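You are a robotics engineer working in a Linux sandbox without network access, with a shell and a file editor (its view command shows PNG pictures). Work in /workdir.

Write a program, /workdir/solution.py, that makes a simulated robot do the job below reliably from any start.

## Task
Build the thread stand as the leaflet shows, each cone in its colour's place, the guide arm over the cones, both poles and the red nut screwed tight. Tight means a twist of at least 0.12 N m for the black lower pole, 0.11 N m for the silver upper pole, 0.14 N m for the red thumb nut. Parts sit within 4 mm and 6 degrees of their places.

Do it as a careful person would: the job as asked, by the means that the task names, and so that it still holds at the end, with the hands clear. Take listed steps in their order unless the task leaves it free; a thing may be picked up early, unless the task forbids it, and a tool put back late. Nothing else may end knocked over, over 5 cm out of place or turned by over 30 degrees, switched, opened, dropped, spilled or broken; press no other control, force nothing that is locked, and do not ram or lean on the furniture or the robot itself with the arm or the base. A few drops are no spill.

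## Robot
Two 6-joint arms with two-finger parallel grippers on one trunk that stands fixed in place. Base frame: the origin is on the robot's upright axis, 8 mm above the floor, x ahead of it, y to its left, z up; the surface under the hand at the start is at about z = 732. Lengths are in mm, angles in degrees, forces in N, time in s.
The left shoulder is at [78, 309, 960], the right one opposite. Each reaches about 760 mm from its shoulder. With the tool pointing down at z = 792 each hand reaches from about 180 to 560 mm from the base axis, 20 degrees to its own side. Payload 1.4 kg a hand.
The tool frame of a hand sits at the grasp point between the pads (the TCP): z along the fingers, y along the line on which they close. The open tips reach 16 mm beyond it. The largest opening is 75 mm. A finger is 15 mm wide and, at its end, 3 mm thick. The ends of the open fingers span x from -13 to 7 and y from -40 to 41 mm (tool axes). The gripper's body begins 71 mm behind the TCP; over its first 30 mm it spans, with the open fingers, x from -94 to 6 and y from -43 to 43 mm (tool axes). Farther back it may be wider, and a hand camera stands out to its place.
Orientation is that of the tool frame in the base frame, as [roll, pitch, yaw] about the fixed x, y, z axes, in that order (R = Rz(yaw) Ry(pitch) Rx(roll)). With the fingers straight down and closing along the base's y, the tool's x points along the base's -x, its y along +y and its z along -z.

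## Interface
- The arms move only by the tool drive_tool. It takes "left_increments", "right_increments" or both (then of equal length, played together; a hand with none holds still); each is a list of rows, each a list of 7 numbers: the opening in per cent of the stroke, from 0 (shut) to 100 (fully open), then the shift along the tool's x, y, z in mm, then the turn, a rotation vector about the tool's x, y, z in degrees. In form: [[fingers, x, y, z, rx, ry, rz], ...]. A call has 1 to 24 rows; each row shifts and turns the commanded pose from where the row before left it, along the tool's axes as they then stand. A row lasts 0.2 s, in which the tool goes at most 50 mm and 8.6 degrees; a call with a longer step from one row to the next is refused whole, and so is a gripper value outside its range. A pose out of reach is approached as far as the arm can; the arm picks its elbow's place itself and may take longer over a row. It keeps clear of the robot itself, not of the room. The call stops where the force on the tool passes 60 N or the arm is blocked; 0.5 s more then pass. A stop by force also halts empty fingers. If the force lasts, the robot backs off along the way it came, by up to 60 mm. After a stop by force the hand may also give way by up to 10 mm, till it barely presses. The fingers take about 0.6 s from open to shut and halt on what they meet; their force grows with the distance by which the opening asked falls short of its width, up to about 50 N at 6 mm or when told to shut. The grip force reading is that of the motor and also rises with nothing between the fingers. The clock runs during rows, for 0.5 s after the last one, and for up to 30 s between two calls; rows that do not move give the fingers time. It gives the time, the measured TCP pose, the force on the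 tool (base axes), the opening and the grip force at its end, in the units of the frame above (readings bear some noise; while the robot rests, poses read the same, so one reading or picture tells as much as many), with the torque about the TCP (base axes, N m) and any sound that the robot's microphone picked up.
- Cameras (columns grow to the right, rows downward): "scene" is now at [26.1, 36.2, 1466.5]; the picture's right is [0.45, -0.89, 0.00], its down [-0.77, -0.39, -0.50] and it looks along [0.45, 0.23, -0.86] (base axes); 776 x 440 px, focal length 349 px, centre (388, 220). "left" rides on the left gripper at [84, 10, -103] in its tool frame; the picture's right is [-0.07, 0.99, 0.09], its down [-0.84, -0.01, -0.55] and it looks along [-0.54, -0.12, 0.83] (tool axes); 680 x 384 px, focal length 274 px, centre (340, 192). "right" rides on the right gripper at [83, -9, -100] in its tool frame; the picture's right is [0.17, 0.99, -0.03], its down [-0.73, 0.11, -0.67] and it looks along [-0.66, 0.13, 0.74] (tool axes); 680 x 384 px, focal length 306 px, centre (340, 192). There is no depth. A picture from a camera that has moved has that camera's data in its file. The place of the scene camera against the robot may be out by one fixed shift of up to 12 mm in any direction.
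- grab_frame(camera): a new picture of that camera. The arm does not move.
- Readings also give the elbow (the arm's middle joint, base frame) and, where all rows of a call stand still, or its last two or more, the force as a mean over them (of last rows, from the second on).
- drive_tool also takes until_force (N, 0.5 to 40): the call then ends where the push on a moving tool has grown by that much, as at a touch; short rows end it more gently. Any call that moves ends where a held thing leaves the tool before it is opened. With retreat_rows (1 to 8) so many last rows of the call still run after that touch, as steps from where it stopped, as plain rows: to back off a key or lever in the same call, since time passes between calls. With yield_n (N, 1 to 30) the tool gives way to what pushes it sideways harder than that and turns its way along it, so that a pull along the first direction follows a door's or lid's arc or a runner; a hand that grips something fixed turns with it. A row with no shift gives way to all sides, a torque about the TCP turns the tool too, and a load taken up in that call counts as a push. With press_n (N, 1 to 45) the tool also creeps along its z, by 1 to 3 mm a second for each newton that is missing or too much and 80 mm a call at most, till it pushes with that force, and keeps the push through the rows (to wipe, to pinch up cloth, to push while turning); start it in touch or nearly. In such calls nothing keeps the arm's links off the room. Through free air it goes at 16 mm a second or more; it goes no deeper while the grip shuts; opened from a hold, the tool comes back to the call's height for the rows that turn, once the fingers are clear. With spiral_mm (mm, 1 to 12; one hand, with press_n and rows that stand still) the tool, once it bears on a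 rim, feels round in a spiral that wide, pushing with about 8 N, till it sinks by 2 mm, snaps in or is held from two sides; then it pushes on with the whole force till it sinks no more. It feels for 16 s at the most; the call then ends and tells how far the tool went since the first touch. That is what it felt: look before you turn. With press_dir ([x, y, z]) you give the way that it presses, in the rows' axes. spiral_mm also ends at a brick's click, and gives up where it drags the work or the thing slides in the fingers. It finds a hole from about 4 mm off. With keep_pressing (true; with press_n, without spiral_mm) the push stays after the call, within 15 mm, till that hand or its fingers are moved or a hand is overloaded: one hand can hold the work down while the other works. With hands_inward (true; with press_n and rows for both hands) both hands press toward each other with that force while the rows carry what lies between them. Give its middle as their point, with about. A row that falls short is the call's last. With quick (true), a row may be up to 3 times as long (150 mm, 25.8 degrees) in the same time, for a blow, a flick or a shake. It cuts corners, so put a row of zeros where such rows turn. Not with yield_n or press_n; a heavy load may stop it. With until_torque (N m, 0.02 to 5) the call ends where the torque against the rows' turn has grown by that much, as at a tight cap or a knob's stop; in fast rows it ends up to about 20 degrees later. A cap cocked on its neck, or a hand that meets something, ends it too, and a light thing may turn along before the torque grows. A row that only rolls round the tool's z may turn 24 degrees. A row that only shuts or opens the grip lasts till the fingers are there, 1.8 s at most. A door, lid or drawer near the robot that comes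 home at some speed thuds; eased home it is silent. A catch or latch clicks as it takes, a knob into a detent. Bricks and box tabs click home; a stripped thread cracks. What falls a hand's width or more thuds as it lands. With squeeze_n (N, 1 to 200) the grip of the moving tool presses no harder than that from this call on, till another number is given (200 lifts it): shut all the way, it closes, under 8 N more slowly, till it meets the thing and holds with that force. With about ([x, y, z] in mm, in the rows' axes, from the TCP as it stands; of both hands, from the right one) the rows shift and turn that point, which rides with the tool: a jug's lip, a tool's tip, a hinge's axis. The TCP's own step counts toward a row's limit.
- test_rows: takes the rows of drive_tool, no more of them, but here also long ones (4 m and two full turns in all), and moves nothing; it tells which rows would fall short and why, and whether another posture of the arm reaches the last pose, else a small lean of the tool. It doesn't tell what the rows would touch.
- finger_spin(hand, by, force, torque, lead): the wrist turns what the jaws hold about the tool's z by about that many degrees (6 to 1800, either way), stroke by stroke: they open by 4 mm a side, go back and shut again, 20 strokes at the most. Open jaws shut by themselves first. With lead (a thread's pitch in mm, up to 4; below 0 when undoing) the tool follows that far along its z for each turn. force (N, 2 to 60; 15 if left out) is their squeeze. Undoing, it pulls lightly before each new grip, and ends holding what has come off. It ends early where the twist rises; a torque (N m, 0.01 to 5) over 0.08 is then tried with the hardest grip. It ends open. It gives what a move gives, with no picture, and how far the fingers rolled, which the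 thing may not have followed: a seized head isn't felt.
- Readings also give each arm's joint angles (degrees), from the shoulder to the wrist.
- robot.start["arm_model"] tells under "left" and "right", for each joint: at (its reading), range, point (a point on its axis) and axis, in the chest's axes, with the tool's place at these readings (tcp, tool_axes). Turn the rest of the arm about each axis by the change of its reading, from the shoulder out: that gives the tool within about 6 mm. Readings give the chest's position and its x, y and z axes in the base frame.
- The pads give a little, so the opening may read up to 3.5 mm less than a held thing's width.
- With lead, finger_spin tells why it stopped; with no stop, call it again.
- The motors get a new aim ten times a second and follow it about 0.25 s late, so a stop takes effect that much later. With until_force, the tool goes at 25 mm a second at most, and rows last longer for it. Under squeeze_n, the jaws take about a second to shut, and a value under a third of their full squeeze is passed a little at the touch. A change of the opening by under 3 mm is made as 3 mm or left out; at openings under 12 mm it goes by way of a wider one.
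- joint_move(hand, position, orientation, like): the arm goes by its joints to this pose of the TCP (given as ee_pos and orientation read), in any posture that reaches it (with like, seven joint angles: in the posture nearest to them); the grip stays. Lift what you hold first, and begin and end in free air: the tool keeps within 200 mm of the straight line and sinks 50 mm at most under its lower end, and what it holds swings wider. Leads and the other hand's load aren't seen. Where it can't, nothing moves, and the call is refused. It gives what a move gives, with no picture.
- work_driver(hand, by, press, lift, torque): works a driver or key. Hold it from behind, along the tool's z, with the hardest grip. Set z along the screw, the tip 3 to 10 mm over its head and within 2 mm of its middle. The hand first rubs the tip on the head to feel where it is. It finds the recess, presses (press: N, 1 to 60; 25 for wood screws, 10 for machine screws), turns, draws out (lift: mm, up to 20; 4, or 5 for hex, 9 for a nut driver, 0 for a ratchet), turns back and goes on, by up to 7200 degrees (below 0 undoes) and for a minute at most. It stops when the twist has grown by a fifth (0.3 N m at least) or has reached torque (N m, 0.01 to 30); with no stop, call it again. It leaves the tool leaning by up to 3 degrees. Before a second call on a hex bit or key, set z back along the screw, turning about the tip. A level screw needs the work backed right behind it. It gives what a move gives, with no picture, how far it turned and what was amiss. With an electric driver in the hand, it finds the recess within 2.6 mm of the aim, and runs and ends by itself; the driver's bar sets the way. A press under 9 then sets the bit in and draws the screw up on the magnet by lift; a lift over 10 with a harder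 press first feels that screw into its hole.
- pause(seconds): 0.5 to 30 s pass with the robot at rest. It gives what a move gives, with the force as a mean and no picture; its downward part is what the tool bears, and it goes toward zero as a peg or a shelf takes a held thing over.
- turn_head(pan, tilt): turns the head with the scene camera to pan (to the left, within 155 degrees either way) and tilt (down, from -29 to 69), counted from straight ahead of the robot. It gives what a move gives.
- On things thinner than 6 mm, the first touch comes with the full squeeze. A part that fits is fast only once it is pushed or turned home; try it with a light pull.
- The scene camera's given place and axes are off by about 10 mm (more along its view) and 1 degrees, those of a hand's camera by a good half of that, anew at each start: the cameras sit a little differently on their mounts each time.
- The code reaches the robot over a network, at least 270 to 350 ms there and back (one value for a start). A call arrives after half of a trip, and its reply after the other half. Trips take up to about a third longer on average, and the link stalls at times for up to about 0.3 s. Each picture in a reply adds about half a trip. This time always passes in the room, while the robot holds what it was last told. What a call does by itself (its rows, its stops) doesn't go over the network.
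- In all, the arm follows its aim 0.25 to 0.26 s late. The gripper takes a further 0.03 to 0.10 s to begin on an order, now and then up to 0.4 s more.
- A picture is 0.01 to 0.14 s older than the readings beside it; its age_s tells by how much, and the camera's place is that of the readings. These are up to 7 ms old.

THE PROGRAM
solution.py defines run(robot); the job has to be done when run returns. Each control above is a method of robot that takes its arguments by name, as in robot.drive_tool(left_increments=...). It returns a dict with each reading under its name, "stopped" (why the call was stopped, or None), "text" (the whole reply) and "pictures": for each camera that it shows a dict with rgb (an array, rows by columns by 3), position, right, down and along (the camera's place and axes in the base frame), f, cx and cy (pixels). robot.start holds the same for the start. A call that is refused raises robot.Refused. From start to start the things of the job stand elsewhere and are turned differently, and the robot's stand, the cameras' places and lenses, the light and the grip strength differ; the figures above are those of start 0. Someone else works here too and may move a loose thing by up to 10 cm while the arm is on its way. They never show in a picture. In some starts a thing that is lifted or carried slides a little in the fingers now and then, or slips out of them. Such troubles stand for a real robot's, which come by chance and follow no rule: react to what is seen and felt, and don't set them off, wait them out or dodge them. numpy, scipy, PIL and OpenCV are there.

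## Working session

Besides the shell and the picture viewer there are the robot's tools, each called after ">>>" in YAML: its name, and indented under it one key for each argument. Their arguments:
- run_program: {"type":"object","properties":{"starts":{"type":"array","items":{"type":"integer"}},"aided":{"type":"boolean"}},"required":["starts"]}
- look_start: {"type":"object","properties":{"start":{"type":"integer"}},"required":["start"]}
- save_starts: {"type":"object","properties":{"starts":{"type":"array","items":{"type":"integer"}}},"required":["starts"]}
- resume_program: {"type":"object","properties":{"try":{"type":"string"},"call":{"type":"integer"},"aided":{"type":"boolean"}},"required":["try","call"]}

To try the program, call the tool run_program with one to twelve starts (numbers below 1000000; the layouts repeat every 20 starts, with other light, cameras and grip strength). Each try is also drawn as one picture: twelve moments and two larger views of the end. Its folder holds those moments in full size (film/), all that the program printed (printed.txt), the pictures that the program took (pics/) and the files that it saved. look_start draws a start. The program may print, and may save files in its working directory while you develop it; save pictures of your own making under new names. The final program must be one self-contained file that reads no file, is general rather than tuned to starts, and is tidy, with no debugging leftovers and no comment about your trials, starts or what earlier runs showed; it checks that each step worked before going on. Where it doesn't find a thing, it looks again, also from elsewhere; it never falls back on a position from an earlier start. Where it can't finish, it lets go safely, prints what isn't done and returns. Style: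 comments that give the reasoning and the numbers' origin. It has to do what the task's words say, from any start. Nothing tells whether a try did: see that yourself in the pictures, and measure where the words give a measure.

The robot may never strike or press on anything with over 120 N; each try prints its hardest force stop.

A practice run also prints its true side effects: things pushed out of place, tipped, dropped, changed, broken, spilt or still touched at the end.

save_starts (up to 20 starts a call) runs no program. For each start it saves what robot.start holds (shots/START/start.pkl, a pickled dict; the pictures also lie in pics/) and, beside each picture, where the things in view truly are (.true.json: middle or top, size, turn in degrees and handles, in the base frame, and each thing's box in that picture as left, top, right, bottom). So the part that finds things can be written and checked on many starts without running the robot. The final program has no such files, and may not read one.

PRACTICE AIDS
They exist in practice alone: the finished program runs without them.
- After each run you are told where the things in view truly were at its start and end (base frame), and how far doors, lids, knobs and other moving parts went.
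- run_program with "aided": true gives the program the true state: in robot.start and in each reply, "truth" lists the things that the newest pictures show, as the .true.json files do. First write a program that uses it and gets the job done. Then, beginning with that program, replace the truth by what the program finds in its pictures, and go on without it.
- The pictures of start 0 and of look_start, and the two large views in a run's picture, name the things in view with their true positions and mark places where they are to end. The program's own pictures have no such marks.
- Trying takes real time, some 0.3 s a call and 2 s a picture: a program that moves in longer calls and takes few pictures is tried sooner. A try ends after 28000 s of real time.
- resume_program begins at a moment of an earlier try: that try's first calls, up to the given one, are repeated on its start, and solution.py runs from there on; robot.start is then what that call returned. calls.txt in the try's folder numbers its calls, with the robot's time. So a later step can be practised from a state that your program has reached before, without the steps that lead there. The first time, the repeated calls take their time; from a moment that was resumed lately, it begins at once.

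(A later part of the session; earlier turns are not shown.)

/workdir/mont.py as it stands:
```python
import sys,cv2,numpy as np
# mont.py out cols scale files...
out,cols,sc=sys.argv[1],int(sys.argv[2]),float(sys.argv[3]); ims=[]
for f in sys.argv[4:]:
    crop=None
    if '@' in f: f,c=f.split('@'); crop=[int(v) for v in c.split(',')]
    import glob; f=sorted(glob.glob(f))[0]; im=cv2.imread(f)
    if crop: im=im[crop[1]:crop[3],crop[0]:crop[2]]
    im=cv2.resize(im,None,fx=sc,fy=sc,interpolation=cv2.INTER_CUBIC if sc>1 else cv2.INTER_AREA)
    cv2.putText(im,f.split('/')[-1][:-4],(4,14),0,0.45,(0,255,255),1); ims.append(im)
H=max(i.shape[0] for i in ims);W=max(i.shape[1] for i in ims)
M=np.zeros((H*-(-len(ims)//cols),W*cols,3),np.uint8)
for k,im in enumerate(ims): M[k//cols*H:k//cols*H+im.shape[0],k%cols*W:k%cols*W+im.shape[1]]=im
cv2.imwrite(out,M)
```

```bash
cd /workdir && awk '$1>=300 && $1<=492' runs/042_start541/d/out.txt | cut -c1-170 | awk 'NR<14 || (NR>50)' | head -90; cat src/i_skills.py
```

```text
305 !! RACK [-12.28  25.99  -0.  ]
314 refit spindle 16.2 mm 14.9 deg 0.45>0.69
316 refit spindle 2.4 mm 1.6 deg 0.58>0.73
321    hover [-0.52 -0.36  2.79] m 0.73 F [1.2, 0.2, -1.7] 6.3
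322    lower 6 [ 2.39  0.44 -2.32] m 0.73 F [-0.5, 0.0, 2.6] 6.3
323    stir 6 [ 2.56  0.84 -3.01] m 0.73 F [3.7, -1.1, -0.1] 6.3
326    rest [ 2.42 -0.46 -3.01] m 0.43 F [-2.0, 0.7, -1.1] 6.3
330    stir 9 [ 1.7   0.29 -4.63] m 0.46 F [-2.3, 0.2, 3.6] 6.3
331    lower 10 [ 1.75  0.5  -5.13] m 0.46 F [-8.0, 2.1, 7.9] 6.3
332    lower 19 [10.75  0.64 -5.23] m 0.46 F [-9.5, 2.2, 14.3] 6.3
333    stir 13 [ 9.58  0.67 -3.91] m 0.46 F [1.1, -1.0, 2.6] 6.3
335 refit spindle 7.4 mm 1.8 deg 0.49>0.69
336 refit spindle 8.6 mm 4.7 deg 0.41>0.61
418   > stops so far: 1
419   > stops so far: 1
420   > stops so far: 1
421   > stops so far: 1
421    hover [4.4  0.61 6.24] m 0.67 F [2.6, -1.1, 8.5] 6.3
422   > stops so far: 1
422    lower 6 [ 6.53 -0.16  2.76] m 0.67 F [-0.5, -0.5, 14.0] 6.3
423   > stops so far: 1
423    stir 6 [ 5.31  0.71 -0.21] m 0.67 F [5.5, -0.4, 7.3] 5.9
424   > stops so far: 1
425 refit spindle 6.6 mm 6.1 deg 0.49>0.72
426 refit spindle 9.3 mm 7.8 deg 0.34>0.61
426    rest [12.42  0.87  2.76] m 0.61 F [1.5, 1.1, 7.2] 5.9
427   > stops so far: 1
430 refit spindle 0.2 mm 0.9 deg 0.31>0.59
431   > stops so far: 1
433   > stops so far: 1
434   > stops so far: 1
435   > stops so far: 1
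436   > stops so far: 1
437   > stops so far: 1
438   > stops so far: 1
439   > stops so far: 1
440   > stops so far: 1
440    hover [-0.76  0.93  3.13] m 0.90 F [3.1, -0.5, -1.7] 5.9
441   > stops so far: 1
441    lower 6 [-2.31 -0.05 -6.16] m 0.90 F [-0.5, -0.6, 1.6] 5.9
442   > stops so far: 1
442    lower 19 [ -1.8   -0.83 -16.5 ] m 0.90 F [-5.2, 2.3, 3.9] 5.9
443   > stops so far: 1
445    rest [ -1.24  -1.72 -16.42] m 0.20 F [0.3, 0.0, 0.1] 5.9
446   > stops so far: 1
447   > stops so far: 1
448    left [  0.     0.   -15.03] m 0.39 F [2.9, -0.7, -2.4] 24.8
448 == done 6 fit_part spindle t=816 real 921 cpu 163
449   > stops so far: 1
450   > stops so far: 1
451   > stops so far: 1
452 spindle [ 511.88 -118.11  742.56] 4 Hold(hand='left', height=60, bite=11, pitch=42, side=None) True
453   > stops so far: 1
454   > stops so far: 1
455   > stops so far: 1
456 refit upper pole 6.3 mm 0.0 deg 0.30>0.93
457   > stops so far: 1
459   > stops so far: 1
459   approach 0.1
461   > stops so far: 1
462   > stops so far: 1
463   > stops so far: 1
464   > stops so far: 1
465   > stops so far: 1
466   > stops so far: 1
467   > stops so far: 1
468   > stops so far: 1
469   > stops so far: 1
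470 refit spindle 6.4 mm 5.1 deg 0.49>0.70
472   > stops so far: 1
474 refit spindle 8.6 mm 5.6 deg 0.43>0.93
475   > stops so far: 1
477   > stops so far: 1
478   > stops so far: 1
479   > stops so far: 1
480   > stops so far: 1
480    hover [-0.48  0.33  3.07] m 0.98 F [1.2, 0.4, 1.0] 4.9
481   > stops so far: 1
481    lower 6 [-0.02 -0.76 -4.4 ] m 0.98 F [1.2, 1.2, 2.0] 4.9
482   > stops so far: 1
482    lower 10 [-0.13 -0.38 -7.88] m 0.98 F [0.0, -0.2, 2.4] 4.9
483   > stops so far: 1
483    lower 19 [ -0.13  -0.86 -15.47] m 0.98 F [-1.2, 0.2, 6.4] 4.9
484   > stops so far: 1
486    rest [  0.5   -0.03 -15.26] m 0.94 F [-5.4, 0.6, 2.5] 4.9
487   > stops so far: 1
488   > stops so far: 1
489    left [  0.06   0.4  -13.59] m 0.93 F [3.6, -0.2, -1.3] 25.9
489 == done 7 fit_part spindle t=898 real 1002 cpu 174
490   > stops so far: 1


# ----------------------------------------------------------------------------
# Taking, setting down, inserting and screwing.
# ----------------------------------------------------------------------------
def lose(world, thing):
    """Note that a part has fallen; the search for it begins on the table below."""
    thing.put(world.table, pose(p=level(thing.pose()[:3, 3])), np.zeros(6))
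    world.miss(thing)


def check_hold(rig, hand):
    """The pads give, so the opening reads up to 3.5 mm less than the part's width."""
    thing = rig.world.held(hand)
    if thing and rig.arms[hand].gap < GRIPS[thing.kind].width * 0.8 - 3.5:
        lose(rig.world, thing)
        raise Trouble("the %s slipped out of the fingers" % thing.kind)


def is_cocked(thing, gap):
    """The fingers hide most of an eyelet, but their opening tells: square between the pads, it dents them
    by 0.3 to 1.5 mm. From corner to corner it is wider than that, from face to face narrower."""
    return thing.kind == "eyelet" and not -0.1 < GRIPS["eyelet"].width * thing.scale() - gap < 2.5


def reach_for(rig, hand, thing, tool):
    """Bring the open fingers round a part, looking at it on the way. tool() is the pose for it."""
    def check_place():
        if thing not in world.things or np.any(np.greater(apart(planned, tool()), (20, 90))):
            raise Trouble("the %s is no longer where it was" % thing.kind)

    world, gap, planned = rig.world, GRIPS[thing.kind].gap, tool()
    rig.park(OTHER[hand])
    rig.fingers(hand, gap)
    if not thing.built:
        look_at(rig, hand, thing, 30, 260)
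    for attempt in range(4):
        check_place()
        aim = backed_off(tool())
        rig.go(hand, aim)
        view = rig.look(hand)
        if thing not in view.found and not attempt and not is_fallen_rod(thing.kind, thing.pose()):
            if not confirm(rig, hand, thing) and thing in world.things and thing.parent is world.table:
                world.dismiss(thing)
        elif thing in world.things and apart(aim, backed_off(tool()))[0] < 4:
            break
    if thing not in world.things or Room(world, hand, [thing], True).along([backed_off(tool()), tool()], gap) < 1:
        raise Trouble("the way to the %s isn't free" % thing.kind)
    stopped = rig.line(hand, between(backed_off(tool()), tool(), 0.3), tool(), step=5)
    debug("  approach %.1f" % (rig.arms[hand].pose() - tool())[2, 3])
    if stopped or (rig.arms[hand].pose() - tool())[2, 3] > 9:       # friction holds a free hand up by 5 mm at most
        raise Trouble("the hand met something beside the %s" % thing.kind)
    rig.look(hand)
    check_place()
    rig.settle(hand, tool(), 0.8, 0.9)


def grasp(rig, hand, thing):
    """Shut slowly at first; at full speed, the pad that arrives first flicks a light part aside."""
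    grip = GRIPS[thing.kind]
    rig.fingers(hand, 0, squeeze_n=6)
    if grip.width < 12:     # so nearly shut, the gripper takes up a new squeeze only by way of a wider opening
        rig.fingers(hand, 12, squeeze_n=grip.squeeze)
    rig.fingers(hand, 0, squeeze_n=grip.squeeze)


def take(rig, thing, carry):
    hold, grip = carry.hold, GRIPS[thing.kind]
    hand, arm, yaw = hold.hand, rig.arms[hold.hand], carry.source.ways[hold][1]

    def tool():
        stance = min(stances(thing.pose(), arm.root), key=lambda stance: abs(wrap(stance[0] - yaw)))
        return hold.tool(thing, thing.pose(), *stance)

    rig.world.tried.append((thing.kind, hold))
    reach_for(rig, hand, thing, tool)
    if thing.kind == "spindle" and on_its_side(thing.pose()):       # so thin that the tips have to touch down
        rig.line(hand, shifted(tool(), -Z * 3), step=1.5, touching=True)
    grasp(rig, hand, thing)
    # The pads centre the part between them, and may square one that leans.
    local = inv(arm.pose()) @ thing.pose()
    askew = swing(local[:3, 2], local[:3, 2] * (1, 0, 1)) * (tilt_of(thing.pose()) > 5)
    local = turned(local, askew / 2, Z * (15 - hold.bite))
    local[1, 3] -= apply(local, (thing.axis + Z * hold.height) * thing.scale())[1]
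    thing.put(arm, local, np.zeros(6))
    thing.loosen(thing.doubt(Z * 8, (0.5, 0.2, 0.5), np.add((0.6, 1.0, 0.6), norm(askew) / 2)))
    if abs(carry.source.ways[hold][2]) > FALLEN:
        thing.loosen(thing.leeway())
    rig.holds[hand] = hold
    check_hold(rig, hand)
    stopped = rig.line(hand, shifted(arm.pose(), Z * grip.lift), step=7)
    check_hold(rig, hand)
    if stopped:
        raise Trouble("the %s doesn't come free" % thing.kind)


def over(thing, T, yaw, lean=0.0):
    """The tool pose that brings a held part to T. A round part may head any way, so the hand heads to yaw."""
    local = thing.relative()
    axis = local[:3, 2]
    across = unit(Y - axis * axis[1])
    R = turn(Z * yaw) @ turn(Y * lean) @ np.array([np.cross(across, axis), across, axis])
    if thing.kind == "guide arm":
        R = turn(Z * (heading(T[:3, 0]) - heading(R @ local[:3, 0]))) @ R
    mouth = thing.axis * thing.scale()
    return pose(R, apply(T, mouth) - R @ apply(local, mouth))


def let_go(rig, hand, parent, T):
    """Open the fingers and draw back; the part stays on parent, about at T."""
    thing = rig.world.held(hand)
    rig.relax(hand)
    rig.fingers(hand, GRIPS[thing.kind].gap)
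    thing.put(parent, inv(parent.pose()) @ T, lying(0, thing.kind in CARRIERS or on_its_side(T)))
    thing.loosen(thing.leeway())
    withdraw(rig, hand)


def withdraw(rig, hand):
    rig.line(hand, backed_off(rig.arms[hand].pose()), step=8)


def set_down(rig, hand, stop):
    """Put the held part on the table."""
    world, thing = rig.world, rig.world.held(hand)

    def aim(up):
        T = over(thing, stop.pose, *stop.ways[rig.holds[hand]][1:])
        lowest = apply(T, [*apply(thing.relative(), thing.shape.cloud * thing.scale()), *TIP_CORNERS])[:, 2].min()
        return shifted(T, Z * (world.table_z() + up - lowest))

    rig.go(hand, aim(25))
    rig.look(hand)
    rig.line(hand, aim(5), step=6)
    rig.settle(hand, aim(4), 2, 2)
    rig.line(hand, aim(-2.5), step=2, touching=True)
    check_hold(rig, hand)
    let_go(rig, hand, world.table, stop.pose)
    rig.look(hand)


ENTERED = 3.6       # mm; a part that is caught on the rim seems to sink by up to 3 mm, as the arm bends


def insert(rig, hand, seat, yaw):
    """Line the held part up over its seat, and lower it until it rests there. Returns the cameras that see it."""
    world, arm, thing = rig.world, rig.arms[hand], rig.world.held(hand)

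    def aim(sunk, aside=0.0):
        return shifted(over(thing, seat.pose(thing, sunk), yaw), aside)

    def sunk():
        return (seat.entry() - thing.point(thing.axis))[2]

    def lower(to, aside, step):
        check_hold(rig, hand)
        rig.line(hand, aim(to, aside), step=step, touching=True, until_force=22)
        trace(rig, hand, "lower %.0f" % to, thing, seat)

    def stir(to, aside):
        """Circle and rock while pushing; that finds a mouth close by and frees a part that is cocked in it.
        A blocked hand creeps forward by about as much as it lacks in depth, so the aim swings back by that.
        It ends turning clockwise, so as not to undo a thread that has taken. The nut only turns that way,
        as it could take the pole along."""
        T, back, angles = aim(to, aside), ahead * np.clip(to - sunk(), 0, 5), np.arange(0, 1081, 60)
        spins = angles / 135 if thing.kind == "nut" else 4 * np.sin(angles * RAD)
        shifts = [turn(Z * a) @ X * 1.7 - back * np.sin(a * RAD / 6) for a in angles[:-1]] + [-back / 4]
        rig.line(hand, *[shifted(turned(T, -Z * spin, seat.entry()), shift) for spin, shift in zip(spins, shifts)],
                 step=3.5, touching=True)
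        trace(rig, hand, "stir %.0f" % to, thing, seat)

    def enter(attempt):
        """A part that lands on the rim skates forward as the wrist bends, so aim short of the hole.
        Later attempts go round that aim, in case the pictures are a little off."""
        aside = -ahead * (1.1 if attempt or thing.kind == "eyelet" else 0.6)
        aside += 0.45 * np.sqrt(max(attempt - 1, 0)) * turn(Z * 137.5 * attempt) @ ahead
        rig.line(hand, aim(-5, aside), step=5, until_force=22)
        rig.look(hand)
        rig.settle(hand, aim(-3, aside), 0.6)
        trace(rig, hand, "hover", thing, seat)
        lower(min(seat.free + 3, 6), aside, 2)
        if sunk() < ENTERED:
            stir(min(seat.free + 3, 6), aside)

    def push_home():
        """It follows a leaning spindle, which is where it should be at the bottom. The last stretch goes
        in steps, since a hand that is blocked far from its aim would shove the stand away."""
        aside, bottom = level(seat.on.point(seat.at - Z * seat.free) - seat.entry()), seat.free + 3.5
        if sunk() < seat.free - 30:
            lower(seat.free - 12, aside, 5)
            if sunk() > seat.free - 18:
                rig.aims.pop(hand, None)        # what it lacks here is sag, not pressure
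        for to in (bottom - 18, bottom - 9, bottom):
            if to - sunk() < 15 and (to - sunk() > 4 or to == bottom):
                lower(to, aside - ahead, 3)
        if sunk() < seat.free - 1:
            stir(min(bottom, sunk() + 8), aside)

    def beside():
        return norm(level(seat.entry() - thing.point(thing.axis)))

    def thread_holds():
        """A light pull tells whether the thread has taken; a long one would tip the stand."""
        before = sunk()
        rig.line(hand, shifted(arm.pose(), Z * 8), step=2, touching=True)
        look()
        trace(rig, hand, "pulled", thing, seat)
        holds = sunk() > max(before - 2, seat.free - 3) and beside() < 3
        rig.relax(hand)
        return holds

    def look():
        check_hold(rig, hand)
        return [t for camera in cameras for t in rig.look(camera).found]

    def across(y, p, d):
        return abs(abs(wrap(y - yaw)) - 90) / 2 + abs(p - 25) / 2 + d / 4

    # A rod can slide down by 2 or 3 cm without falling out, so it is first looked at from higher up.
    high = thing.kind in RODS and joint_room(arm.solve(aim(-34))) > 0
    rig.go(hand, aim(-34 if high else -18))
    if seat.on.kind == "spindle":
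        seat.on.loosen(0.5 * seat.on.leeway()[:, 3:])       # it rocks in its hole
    # The hand's own camera can't tell how far out the part is; the other one, from the side, can.
    way = [body for T in (aim(seat.free), aim(seat.free / 2), backed_off(aim(seat.free)))
           for body in world.arm_bodies(hand, arm.solve(T), STROKE)]
    cameras, ahead, held = [hand], turn(Z * yaw) @ X, thing.relative()
    if thing.kind not in CONES and watch(rig, OTHER[hand], seat.entry() + Z * 2, across, way):
        cameras.append(OTHER[hand])
    if high:
        look()
        rig.line(hand, aim(-18), step=6)
    stuck = False
    for attempt in range(10):
        if attempt:
            follow_stand(world, rig.picture("scene"))
        if seat.on not in look() and seat.on.kind in CARRIERS and seat.on not in rig.look("scene").found:
            raise Trouble("the %s isn't where it was" % seat.on.kind)
        if (apart(held, thing.relative())[1] > 18 or is_cocked(thing, arm.gap)) and not stuck:
            raise Trouble("the %s has turned in the fingers" % thing.kind)
        if stuck:
            stir(min(seat.free + 3.5, sunk() + 6), 0)
        else:
            enter(attempt)
        if seat.free > 5 and sunk() > ENTERED:
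            push_home()
        rig.relax(hand)
        if seat.on.kind == "guide arm":
            seat.on.loosen(0.1 * seat.on.leeway()[:, 5:])       # the poles twist a little under a push
        look()
        trace(rig, hand, "rest", thing, seat)
        # The nut hardly sinks, but the stud's chamfer centres it.
        short = 2.2 if thing.kind == "nut" and beside() < 1 else np.clip(0.6 * seat.free, 1.3, 3)
        near = beside() < np.clip(0.8 * seat.free, 2, 9)
        if near and -short < sunk() - seat.free < 2.5 + 0.1 * seat.free:
            return cameras
        if thing.kind in THREADS and sunk() > seat.free - 3 and thread_holds():
            return cameras
        # One that sticks part way in is cocked; the new pictures tell how to straighten it.
        stuck = near and 2.2 < sunk() < seat.free and attempt % 3 < 2
        if not stuck or attempt == 9:
            rig.line(hand, shifted(arm.pose(), Z * (max(sunk(), 0) + 9)), step=5)
        if attempt % 2:
            thing.loosen(thing.leeway())        # it may have slid in the fingers
    raise Trouble("the %s doesn't find its seat" % thing.kind)


def has_toppled(rig, thing, seat, views):
    """An eyelet's few edges also fit one that lies on the bar, or on its side in the hole. So see whether its
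    colour shows outside the seat (of a seated one, 0.03 does at most) or a lying pose suits the pictures better.
    Pictures from other sides have to bear that out."""
    def seems_so(shots):
        likeliest = likeliest_pose(world, shots, thing.kind, [(T, False) for T in (seated, *toppled)])[1]
        debug("  toppled?", round(tilt_of(likeliest)), np.array([overhang(world, view, thing, seated) for view, _ in shots]))
        return on_its_side(likeliest) or any(overhang(world, view, thing, seated) > 0.04 for view, _ in shots)

    world, seated = rig.world, seat.pose(thing, seat.free)
    # The middle of its head, 8.6 mm up its axis, would lie 5.6 mm over the hole.
    toppled = [pose(turn(Z * yaw) @ turn(X * 90), seat.entry() + Z * 5.6) @ pose(p=-Z * 8.6)
               for yaw in range(0, 360, 20)]
    return (thing.kind == "eyelet" and seems_so([shot_of(world, view, thing) for view in views])
            and seems_so(close_shots(rig, thing)))


def leave(rig, hand, seat, cameras):
    """Let go of a part in its seat, and see that it stays there."""
    world, thing = rig.world, rig.world.held(hand)
    T = seat.pose(thing, seat.free)
    thing.built = True
    world.tried.clear()
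    let_go(rig, hand, seat.on.root(), T)
    if seat.free > 10:      # it went down so far on its pin that it can't have come off
        rig.look(hand)
        trace(rig, hand, "left", thing, seat)
        return
    thing.loosen(lying(1.5, height=1))
    views = [rig.look(camera) for camera in cameras]
    trace(rig, hand, "left", thing, seat)
    toppled = has_toppled(rig, thing, seat, views)
    if not toppled and not any(thing in view.found for view in views) and not confirm(rig, hand, thing):
        world.forget(thing)
        raise Trouble("the %s doesn't show in its seat" % thing.kind)
    off = norm((thing.pose() - seat.pose(thing, seat.free))[:3, 3] * (1, 1, thing.kind not in THREADS))
    if toppled or off > max(2.8, seat.free - 1):
        thing.built = False
        raise Trouble("the %s sits beside its seat" % thing.kind)


def twist(rig, hand, thing, by, down=0.0, step=7.0, **options):
    """Turn the hand clockwise about a part's axis. Returns the torque against it at the end, in N m."""
    T, about, count = shifted(rig.arms[hand].pose(), -Z * down), thing.pose()[:3, 3], int(abs(by) / step) + 1
    rig.line(hand, *[turned(T, -Z * by * (i + 1) / count, about) for i in range(count)], touching=down > 0, **options)
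    lever = rig.arms[hand].pose()[:3, 3] - about
    return rig.reply[hand + "_ft_torque"][2] + np.cross(lever / 1000, rig.reply[hand + "_force"])[2]


LEAD = 1.25         # mm a turn: the studs are M8
TIGHT = 0.2         # N m beyond the arm's friction: the task's 0.11 to 0.14, and room for the reading's error
DRAG = 1.3          # degrees by which tightening the nut takes the guide arm along


def screw(rig, thing, seat, short=-np.inf):
    """Turn a part that sits on its thread until it is down and tight, or only until it is short mm from that.
    One that has fallen off before its first turn is forgotten."""
    if thing not in rig.world.things:
        return
    follow_stand(rig.world, rig.picture("scene"))
    hold, first, last = plan_strokes(rig.world, thing)
    hand, arm, grip, friction = hold.hand, rig.arms[hold.hand], GRIPS[thing.kind], seat.friction
    debug("strokes", (hold, first, last))

    def tool():
        return hold.tool(thing, thing.pose(), first)

    def left_to_go():
        return seat.depth - (seat.entry() - thing.pose()[:3, 3])[2]

    def regrip(sunk):
        rig.relax(hand)
        rig.fingers(hand, grip.width + 13)
        twist(rig, hand, thing, wrap(yaw_of(arm.pose()) - first))
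        thing.local = shifted(thing.local, -Z * np.clip(left_to_go(), 0, sunk))
        if stalls:
            follow_stand(rig.world, rig.picture("scene"))
        thing.loosen(lying(0, height=1.5 if stalls and left_to_go() > 1.5 else 0.3))
        rig.look(hand)
        rig.settle(hand, tool(), 1.2, 1.6)

    def tighten():
        """A stop on torque lets the arm spring back, which can undo the thread. So end with
        small steps that only go forward; the pads slip before anything can strip. Returns the twist reached."""
        twists = []
        while len(twists) < 8 and (len(twists) < 2 or sorted(twists[-4:])[-2] < 1.4 * TIGHT):
            twists.append(twist(rig, hand, thing, 5) - np.median(friction))
        debug(" final", np.array(twists), left_to_go(), np.median(friction))
        return sorted(twists[-4:])[-2]

    reach_for(rig, hand, thing, tool)
    lead, stalls, idle, slips = LEAD * (first - last) / 360, 2 * (thing.twist is not None), 0, 0
    for stroke in range(int((max(left_to_go(), 0) + 6) / lead) + 12):
        if left_to_go() < short:
            break
        if not stroke:
            grasp(rig, hand, thing)
        down = (stalls > 1 or idle > 3) and left_to_go() < 2
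        squeeze = min(grip.squeeze + 9 * (slips + down), HARD)
        if rig.fingers(hand, 0, squeeze_n=squeeze) < 0.8 * grip.width - 3.5:
            if len(friction) == 1 and thing.twist is None:
                lose(rig.world, thing)
            raise Trouble("the %s isn't between the fingers" % thing.kind)
        if down:
            # Poor pads slip on a thin pole before the reading is sure. The nut is twice as wide,
            # and the twist that it is given later passes through both poles.
            reached, slips = tighten(), slips + 1
            enough = TIGHT * (1.4 if squeeze < 50 else 1)
            if reached > enough or (slips > 3 and thing.kind != "nut" and left_to_go() < 1):
                thing.twist, local = reached, inv(thing.parent.pose()) @ seat.pose(thing, seat.depth)
                thing.put(thing.parent, local, lying(0.2, 0, 0.3, 0.2))
                break
            stalls, idle = 1, 2
            regrip(0)
            continue
        # A light push lets the thread take. Toward its end go slower, or the late stop would drag the foot round.
        push, step = 3.0 * (stroke < 2 and left_to_go() > 2), 2.5 if stalls else 4.3 if left_to_go() < 1.3 else 7
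        torque = twist(rig, hand, thing, first - last, push, step, until_torque=0.25)
        stalls = stalls + 1 if rig.reply["stopped"] or torque > np.median(friction) + TIGHT else 0
        debug(" stroke", stroke, "%.2f %.1f" % (torque, left_to_go()), thing.match, rig.reply["stopped"])
        idle += left_to_go() < 0.1
        if not stalls and left_to_go() > 1:
            friction.append(torque)
        regrip(lead)
    else:
        raise Trouble("the %s doesn't get tight" % thing.kind)
    rig.fingers(hand, grip.gap)
    withdraw(rig, hand)


def skew(rig, guide):
    """How far the guide arm's bar is turned from the row of cones. That shows best from above, to the head."""
    guide.parent.loosen(lying(0.2, 0.6, 0))
    if not fit_swing(rig.world, overlook(rig), guide) and not confirm(rig, nearest_hand(guide.pose()[:3, 3]), guide):
        raise Trouble("the guide arm doesn't show over the cones")
    debug(" skew", wrap(heading(guide.relative()[:3, 0])))
    return wrap(heading(guide.relative()[:3, 0]))


def pinch(rig, guide, swing_by):
    """Swing the guide arm by shutting the fingers lightly where its bar or its spoke should be."""
    confirm(rig, nearest_hand(guide.pose()[:3, 3]), guide)
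    hand, tool = plan_pinch(rig.world, guide, swing_by)
    rig.park(OTHER[hand])
    rig.fingers(hand, STROKE)
    rig.go(hand, backed_off(tool))
    rig.line(hand, tool, step=8)
    rig.look(hand)
    rig.settle(hand, tool, 0.5)
    for opening in (55, 40, 28, 0, 45):
        rig.fingers(hand, opening, squeeze_n=6)
    withdraw(rig, hand)


def square(rig, guide):
    """The guide arm swings freely until the nut is tight, so set it straight just before.
    At its ends, a degree makes 2 mm. A pinch is good to about that, so less is asked with each."""
    for allowed in (0.7, 0.8, 0.9, 1.0, 1.2, 1.4, 1.7, 2, 4):
        off = skew(rig, guide) - DRAG
        if abs(off) < allowed:
            return
        with suppress(NoWay):
            pinch(rig, guide, -off)
    raise Trouble("the guide arm stays askew")
```

```bash
cd /workdir && ls runs/042_start541/d | grep -E "o04[34]" | tr '\n' ' '; python3 mont.py m.png 2 1 runs/042_start541/d/o0438.jpg runs/042_start541/d/o0444.jpg runs/042_start541/d/o0445.jpg runs/042_start541/d/o0448.jpg; ls runs | tr '\n' ' '; for f in runs/*/d/out.txt; do grep -B3 "== done.*fit_part spindle" $f | grep " left " | sed 's/.* m //; s/ F.*//' | tr '\n' ' '; done
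```

```text
o0430.jpg o0432.jpg o0444.jpg o0445.jpg o0448.jpg 037_start462 037_start471 037_start478 037_start487 037_start514 037_start515 038_start501 038_start502 038_start503 038_start504 038_start505 038_start506 038_start508 038_start510 038_start511 038_start512 039_start527 039_start529 039_start533 039_start534 039_start535 039_start536 039_start537 039_start538 039_start539 039_start540 040_start502 040_start504 040_start510 040_start535 040_start537 040_start538 041_start541 041_start543 041_start545 041_start548 041_start551 041_start552 042_start535 042_start541 042_start545 042_start555 1.00 0.99 0.39 0.93 0.92 0.93 0.96 0.89 Traceback (most recent call last):
  File "/workdir/mont.py", line 7, in <module>
    import glob; f=sorted(glob.glob(f))[0]; im=cv2.imread(f)
                   ~~~~~~~~~~~~~~~~~~~~^^^
IndexError: list index out of range
```

```bash
cd /workdir && python3 mont.py m.png 2 1 runs/042_start541/d/o0432.jpg runs/042_start541/d/o0444.jpg runs/042_start541/d/o0445.jpg runs/042_start541/d/o0448.jpg; awk '$1>=336 && $1<=420' runs/042_start541/d/out.txt | grep -v "stops so far: 1$" | cut -c1-150 | tail -32
```

```text
336 refit spindle 8.6 mm 4.7 deg 0.41>0.61
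336    rest [14.25 -0.87 13.06] m 0.62 F [-0.2, -0.2, 1.6] 6.3
339 refit spindle 1.2 mm 0.6 deg 0.71>0.92
350    hover [ 3.78 -1.07  6.75] m 1.00 F [-4.4, 0.6, 23.0] 6.3
351    lower 6 [ 5.84 -1.39  1.78] m 1.00 F [-3.6, 2.1, 27.3] 6.3
352    stir 6 [8.5  0.38 5.31] m 1.00 F [-0.8, -1.6, 21.8] 6.3
355 refit spindle 14.1 mm 5.1 deg 0.33>0.67
355    rest [ 3.75 -0.19 14.53] m 0.66 F [-0.6, -0.5, 19.3] 6.3
358 refit spindle 1.4 mm 1.5 deg 0.63>0.93
358 slid spindle 5 2.0
364    hover [-0.29  0.69  3.92] m 0.92 F [-6.8, 0.8, 25.3] 6.3
365    lower 6 [ 5.47  0.67 -1.07] m 0.92 F [-4.1, 0.1, 23.5] 6.3
366    stir 6 [4.42 1.29 0.25] m 0.92 F [-3.8, 0.3, 21.9] 6.3
369 refit spindle 3.5 mm 3.0 deg 0.47>0.64
369    rest [15.47  1.27 12.82] m 0.58 F [-3.6, 1.4, 21.5] 6.3
372 refit spindle 2.0 mm 2.4 deg 0.53>0.78
383    hover [-1.98  1.12  2.76] m 0.86 F [3.0, -1.2, 20.7] 6.3
384    lower 6 [ 0.08  0.95 -1.02] m 0.86 F [0.1, -0.8, 26.9] 6.3
385    stir 6 [-0.53  0.77 -1.39] m 0.86 F [1.8, -1.6, 23.6] 6.3
388 refit spindle 7.9 mm 5.4 deg 0.47>0.65
388    rest [14.15  0.45 16.92] m 0.68 F [2.3, -0.2, 19.4] 6.3
398   > stops so far: 1 | stopped in row 1 (left hand): the arm was blocked; the commanded pose is now the measured one
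398 !! Trying again: the left hand is blocked
402 refit spindle 0.1 mm 1.3 deg 0.14>0.71
402 refit upper pole 11.7 mm 0.0 deg 0.50>0.90
411 refit spindle 1.7 mm 1.0 deg 0.47>0.70
```

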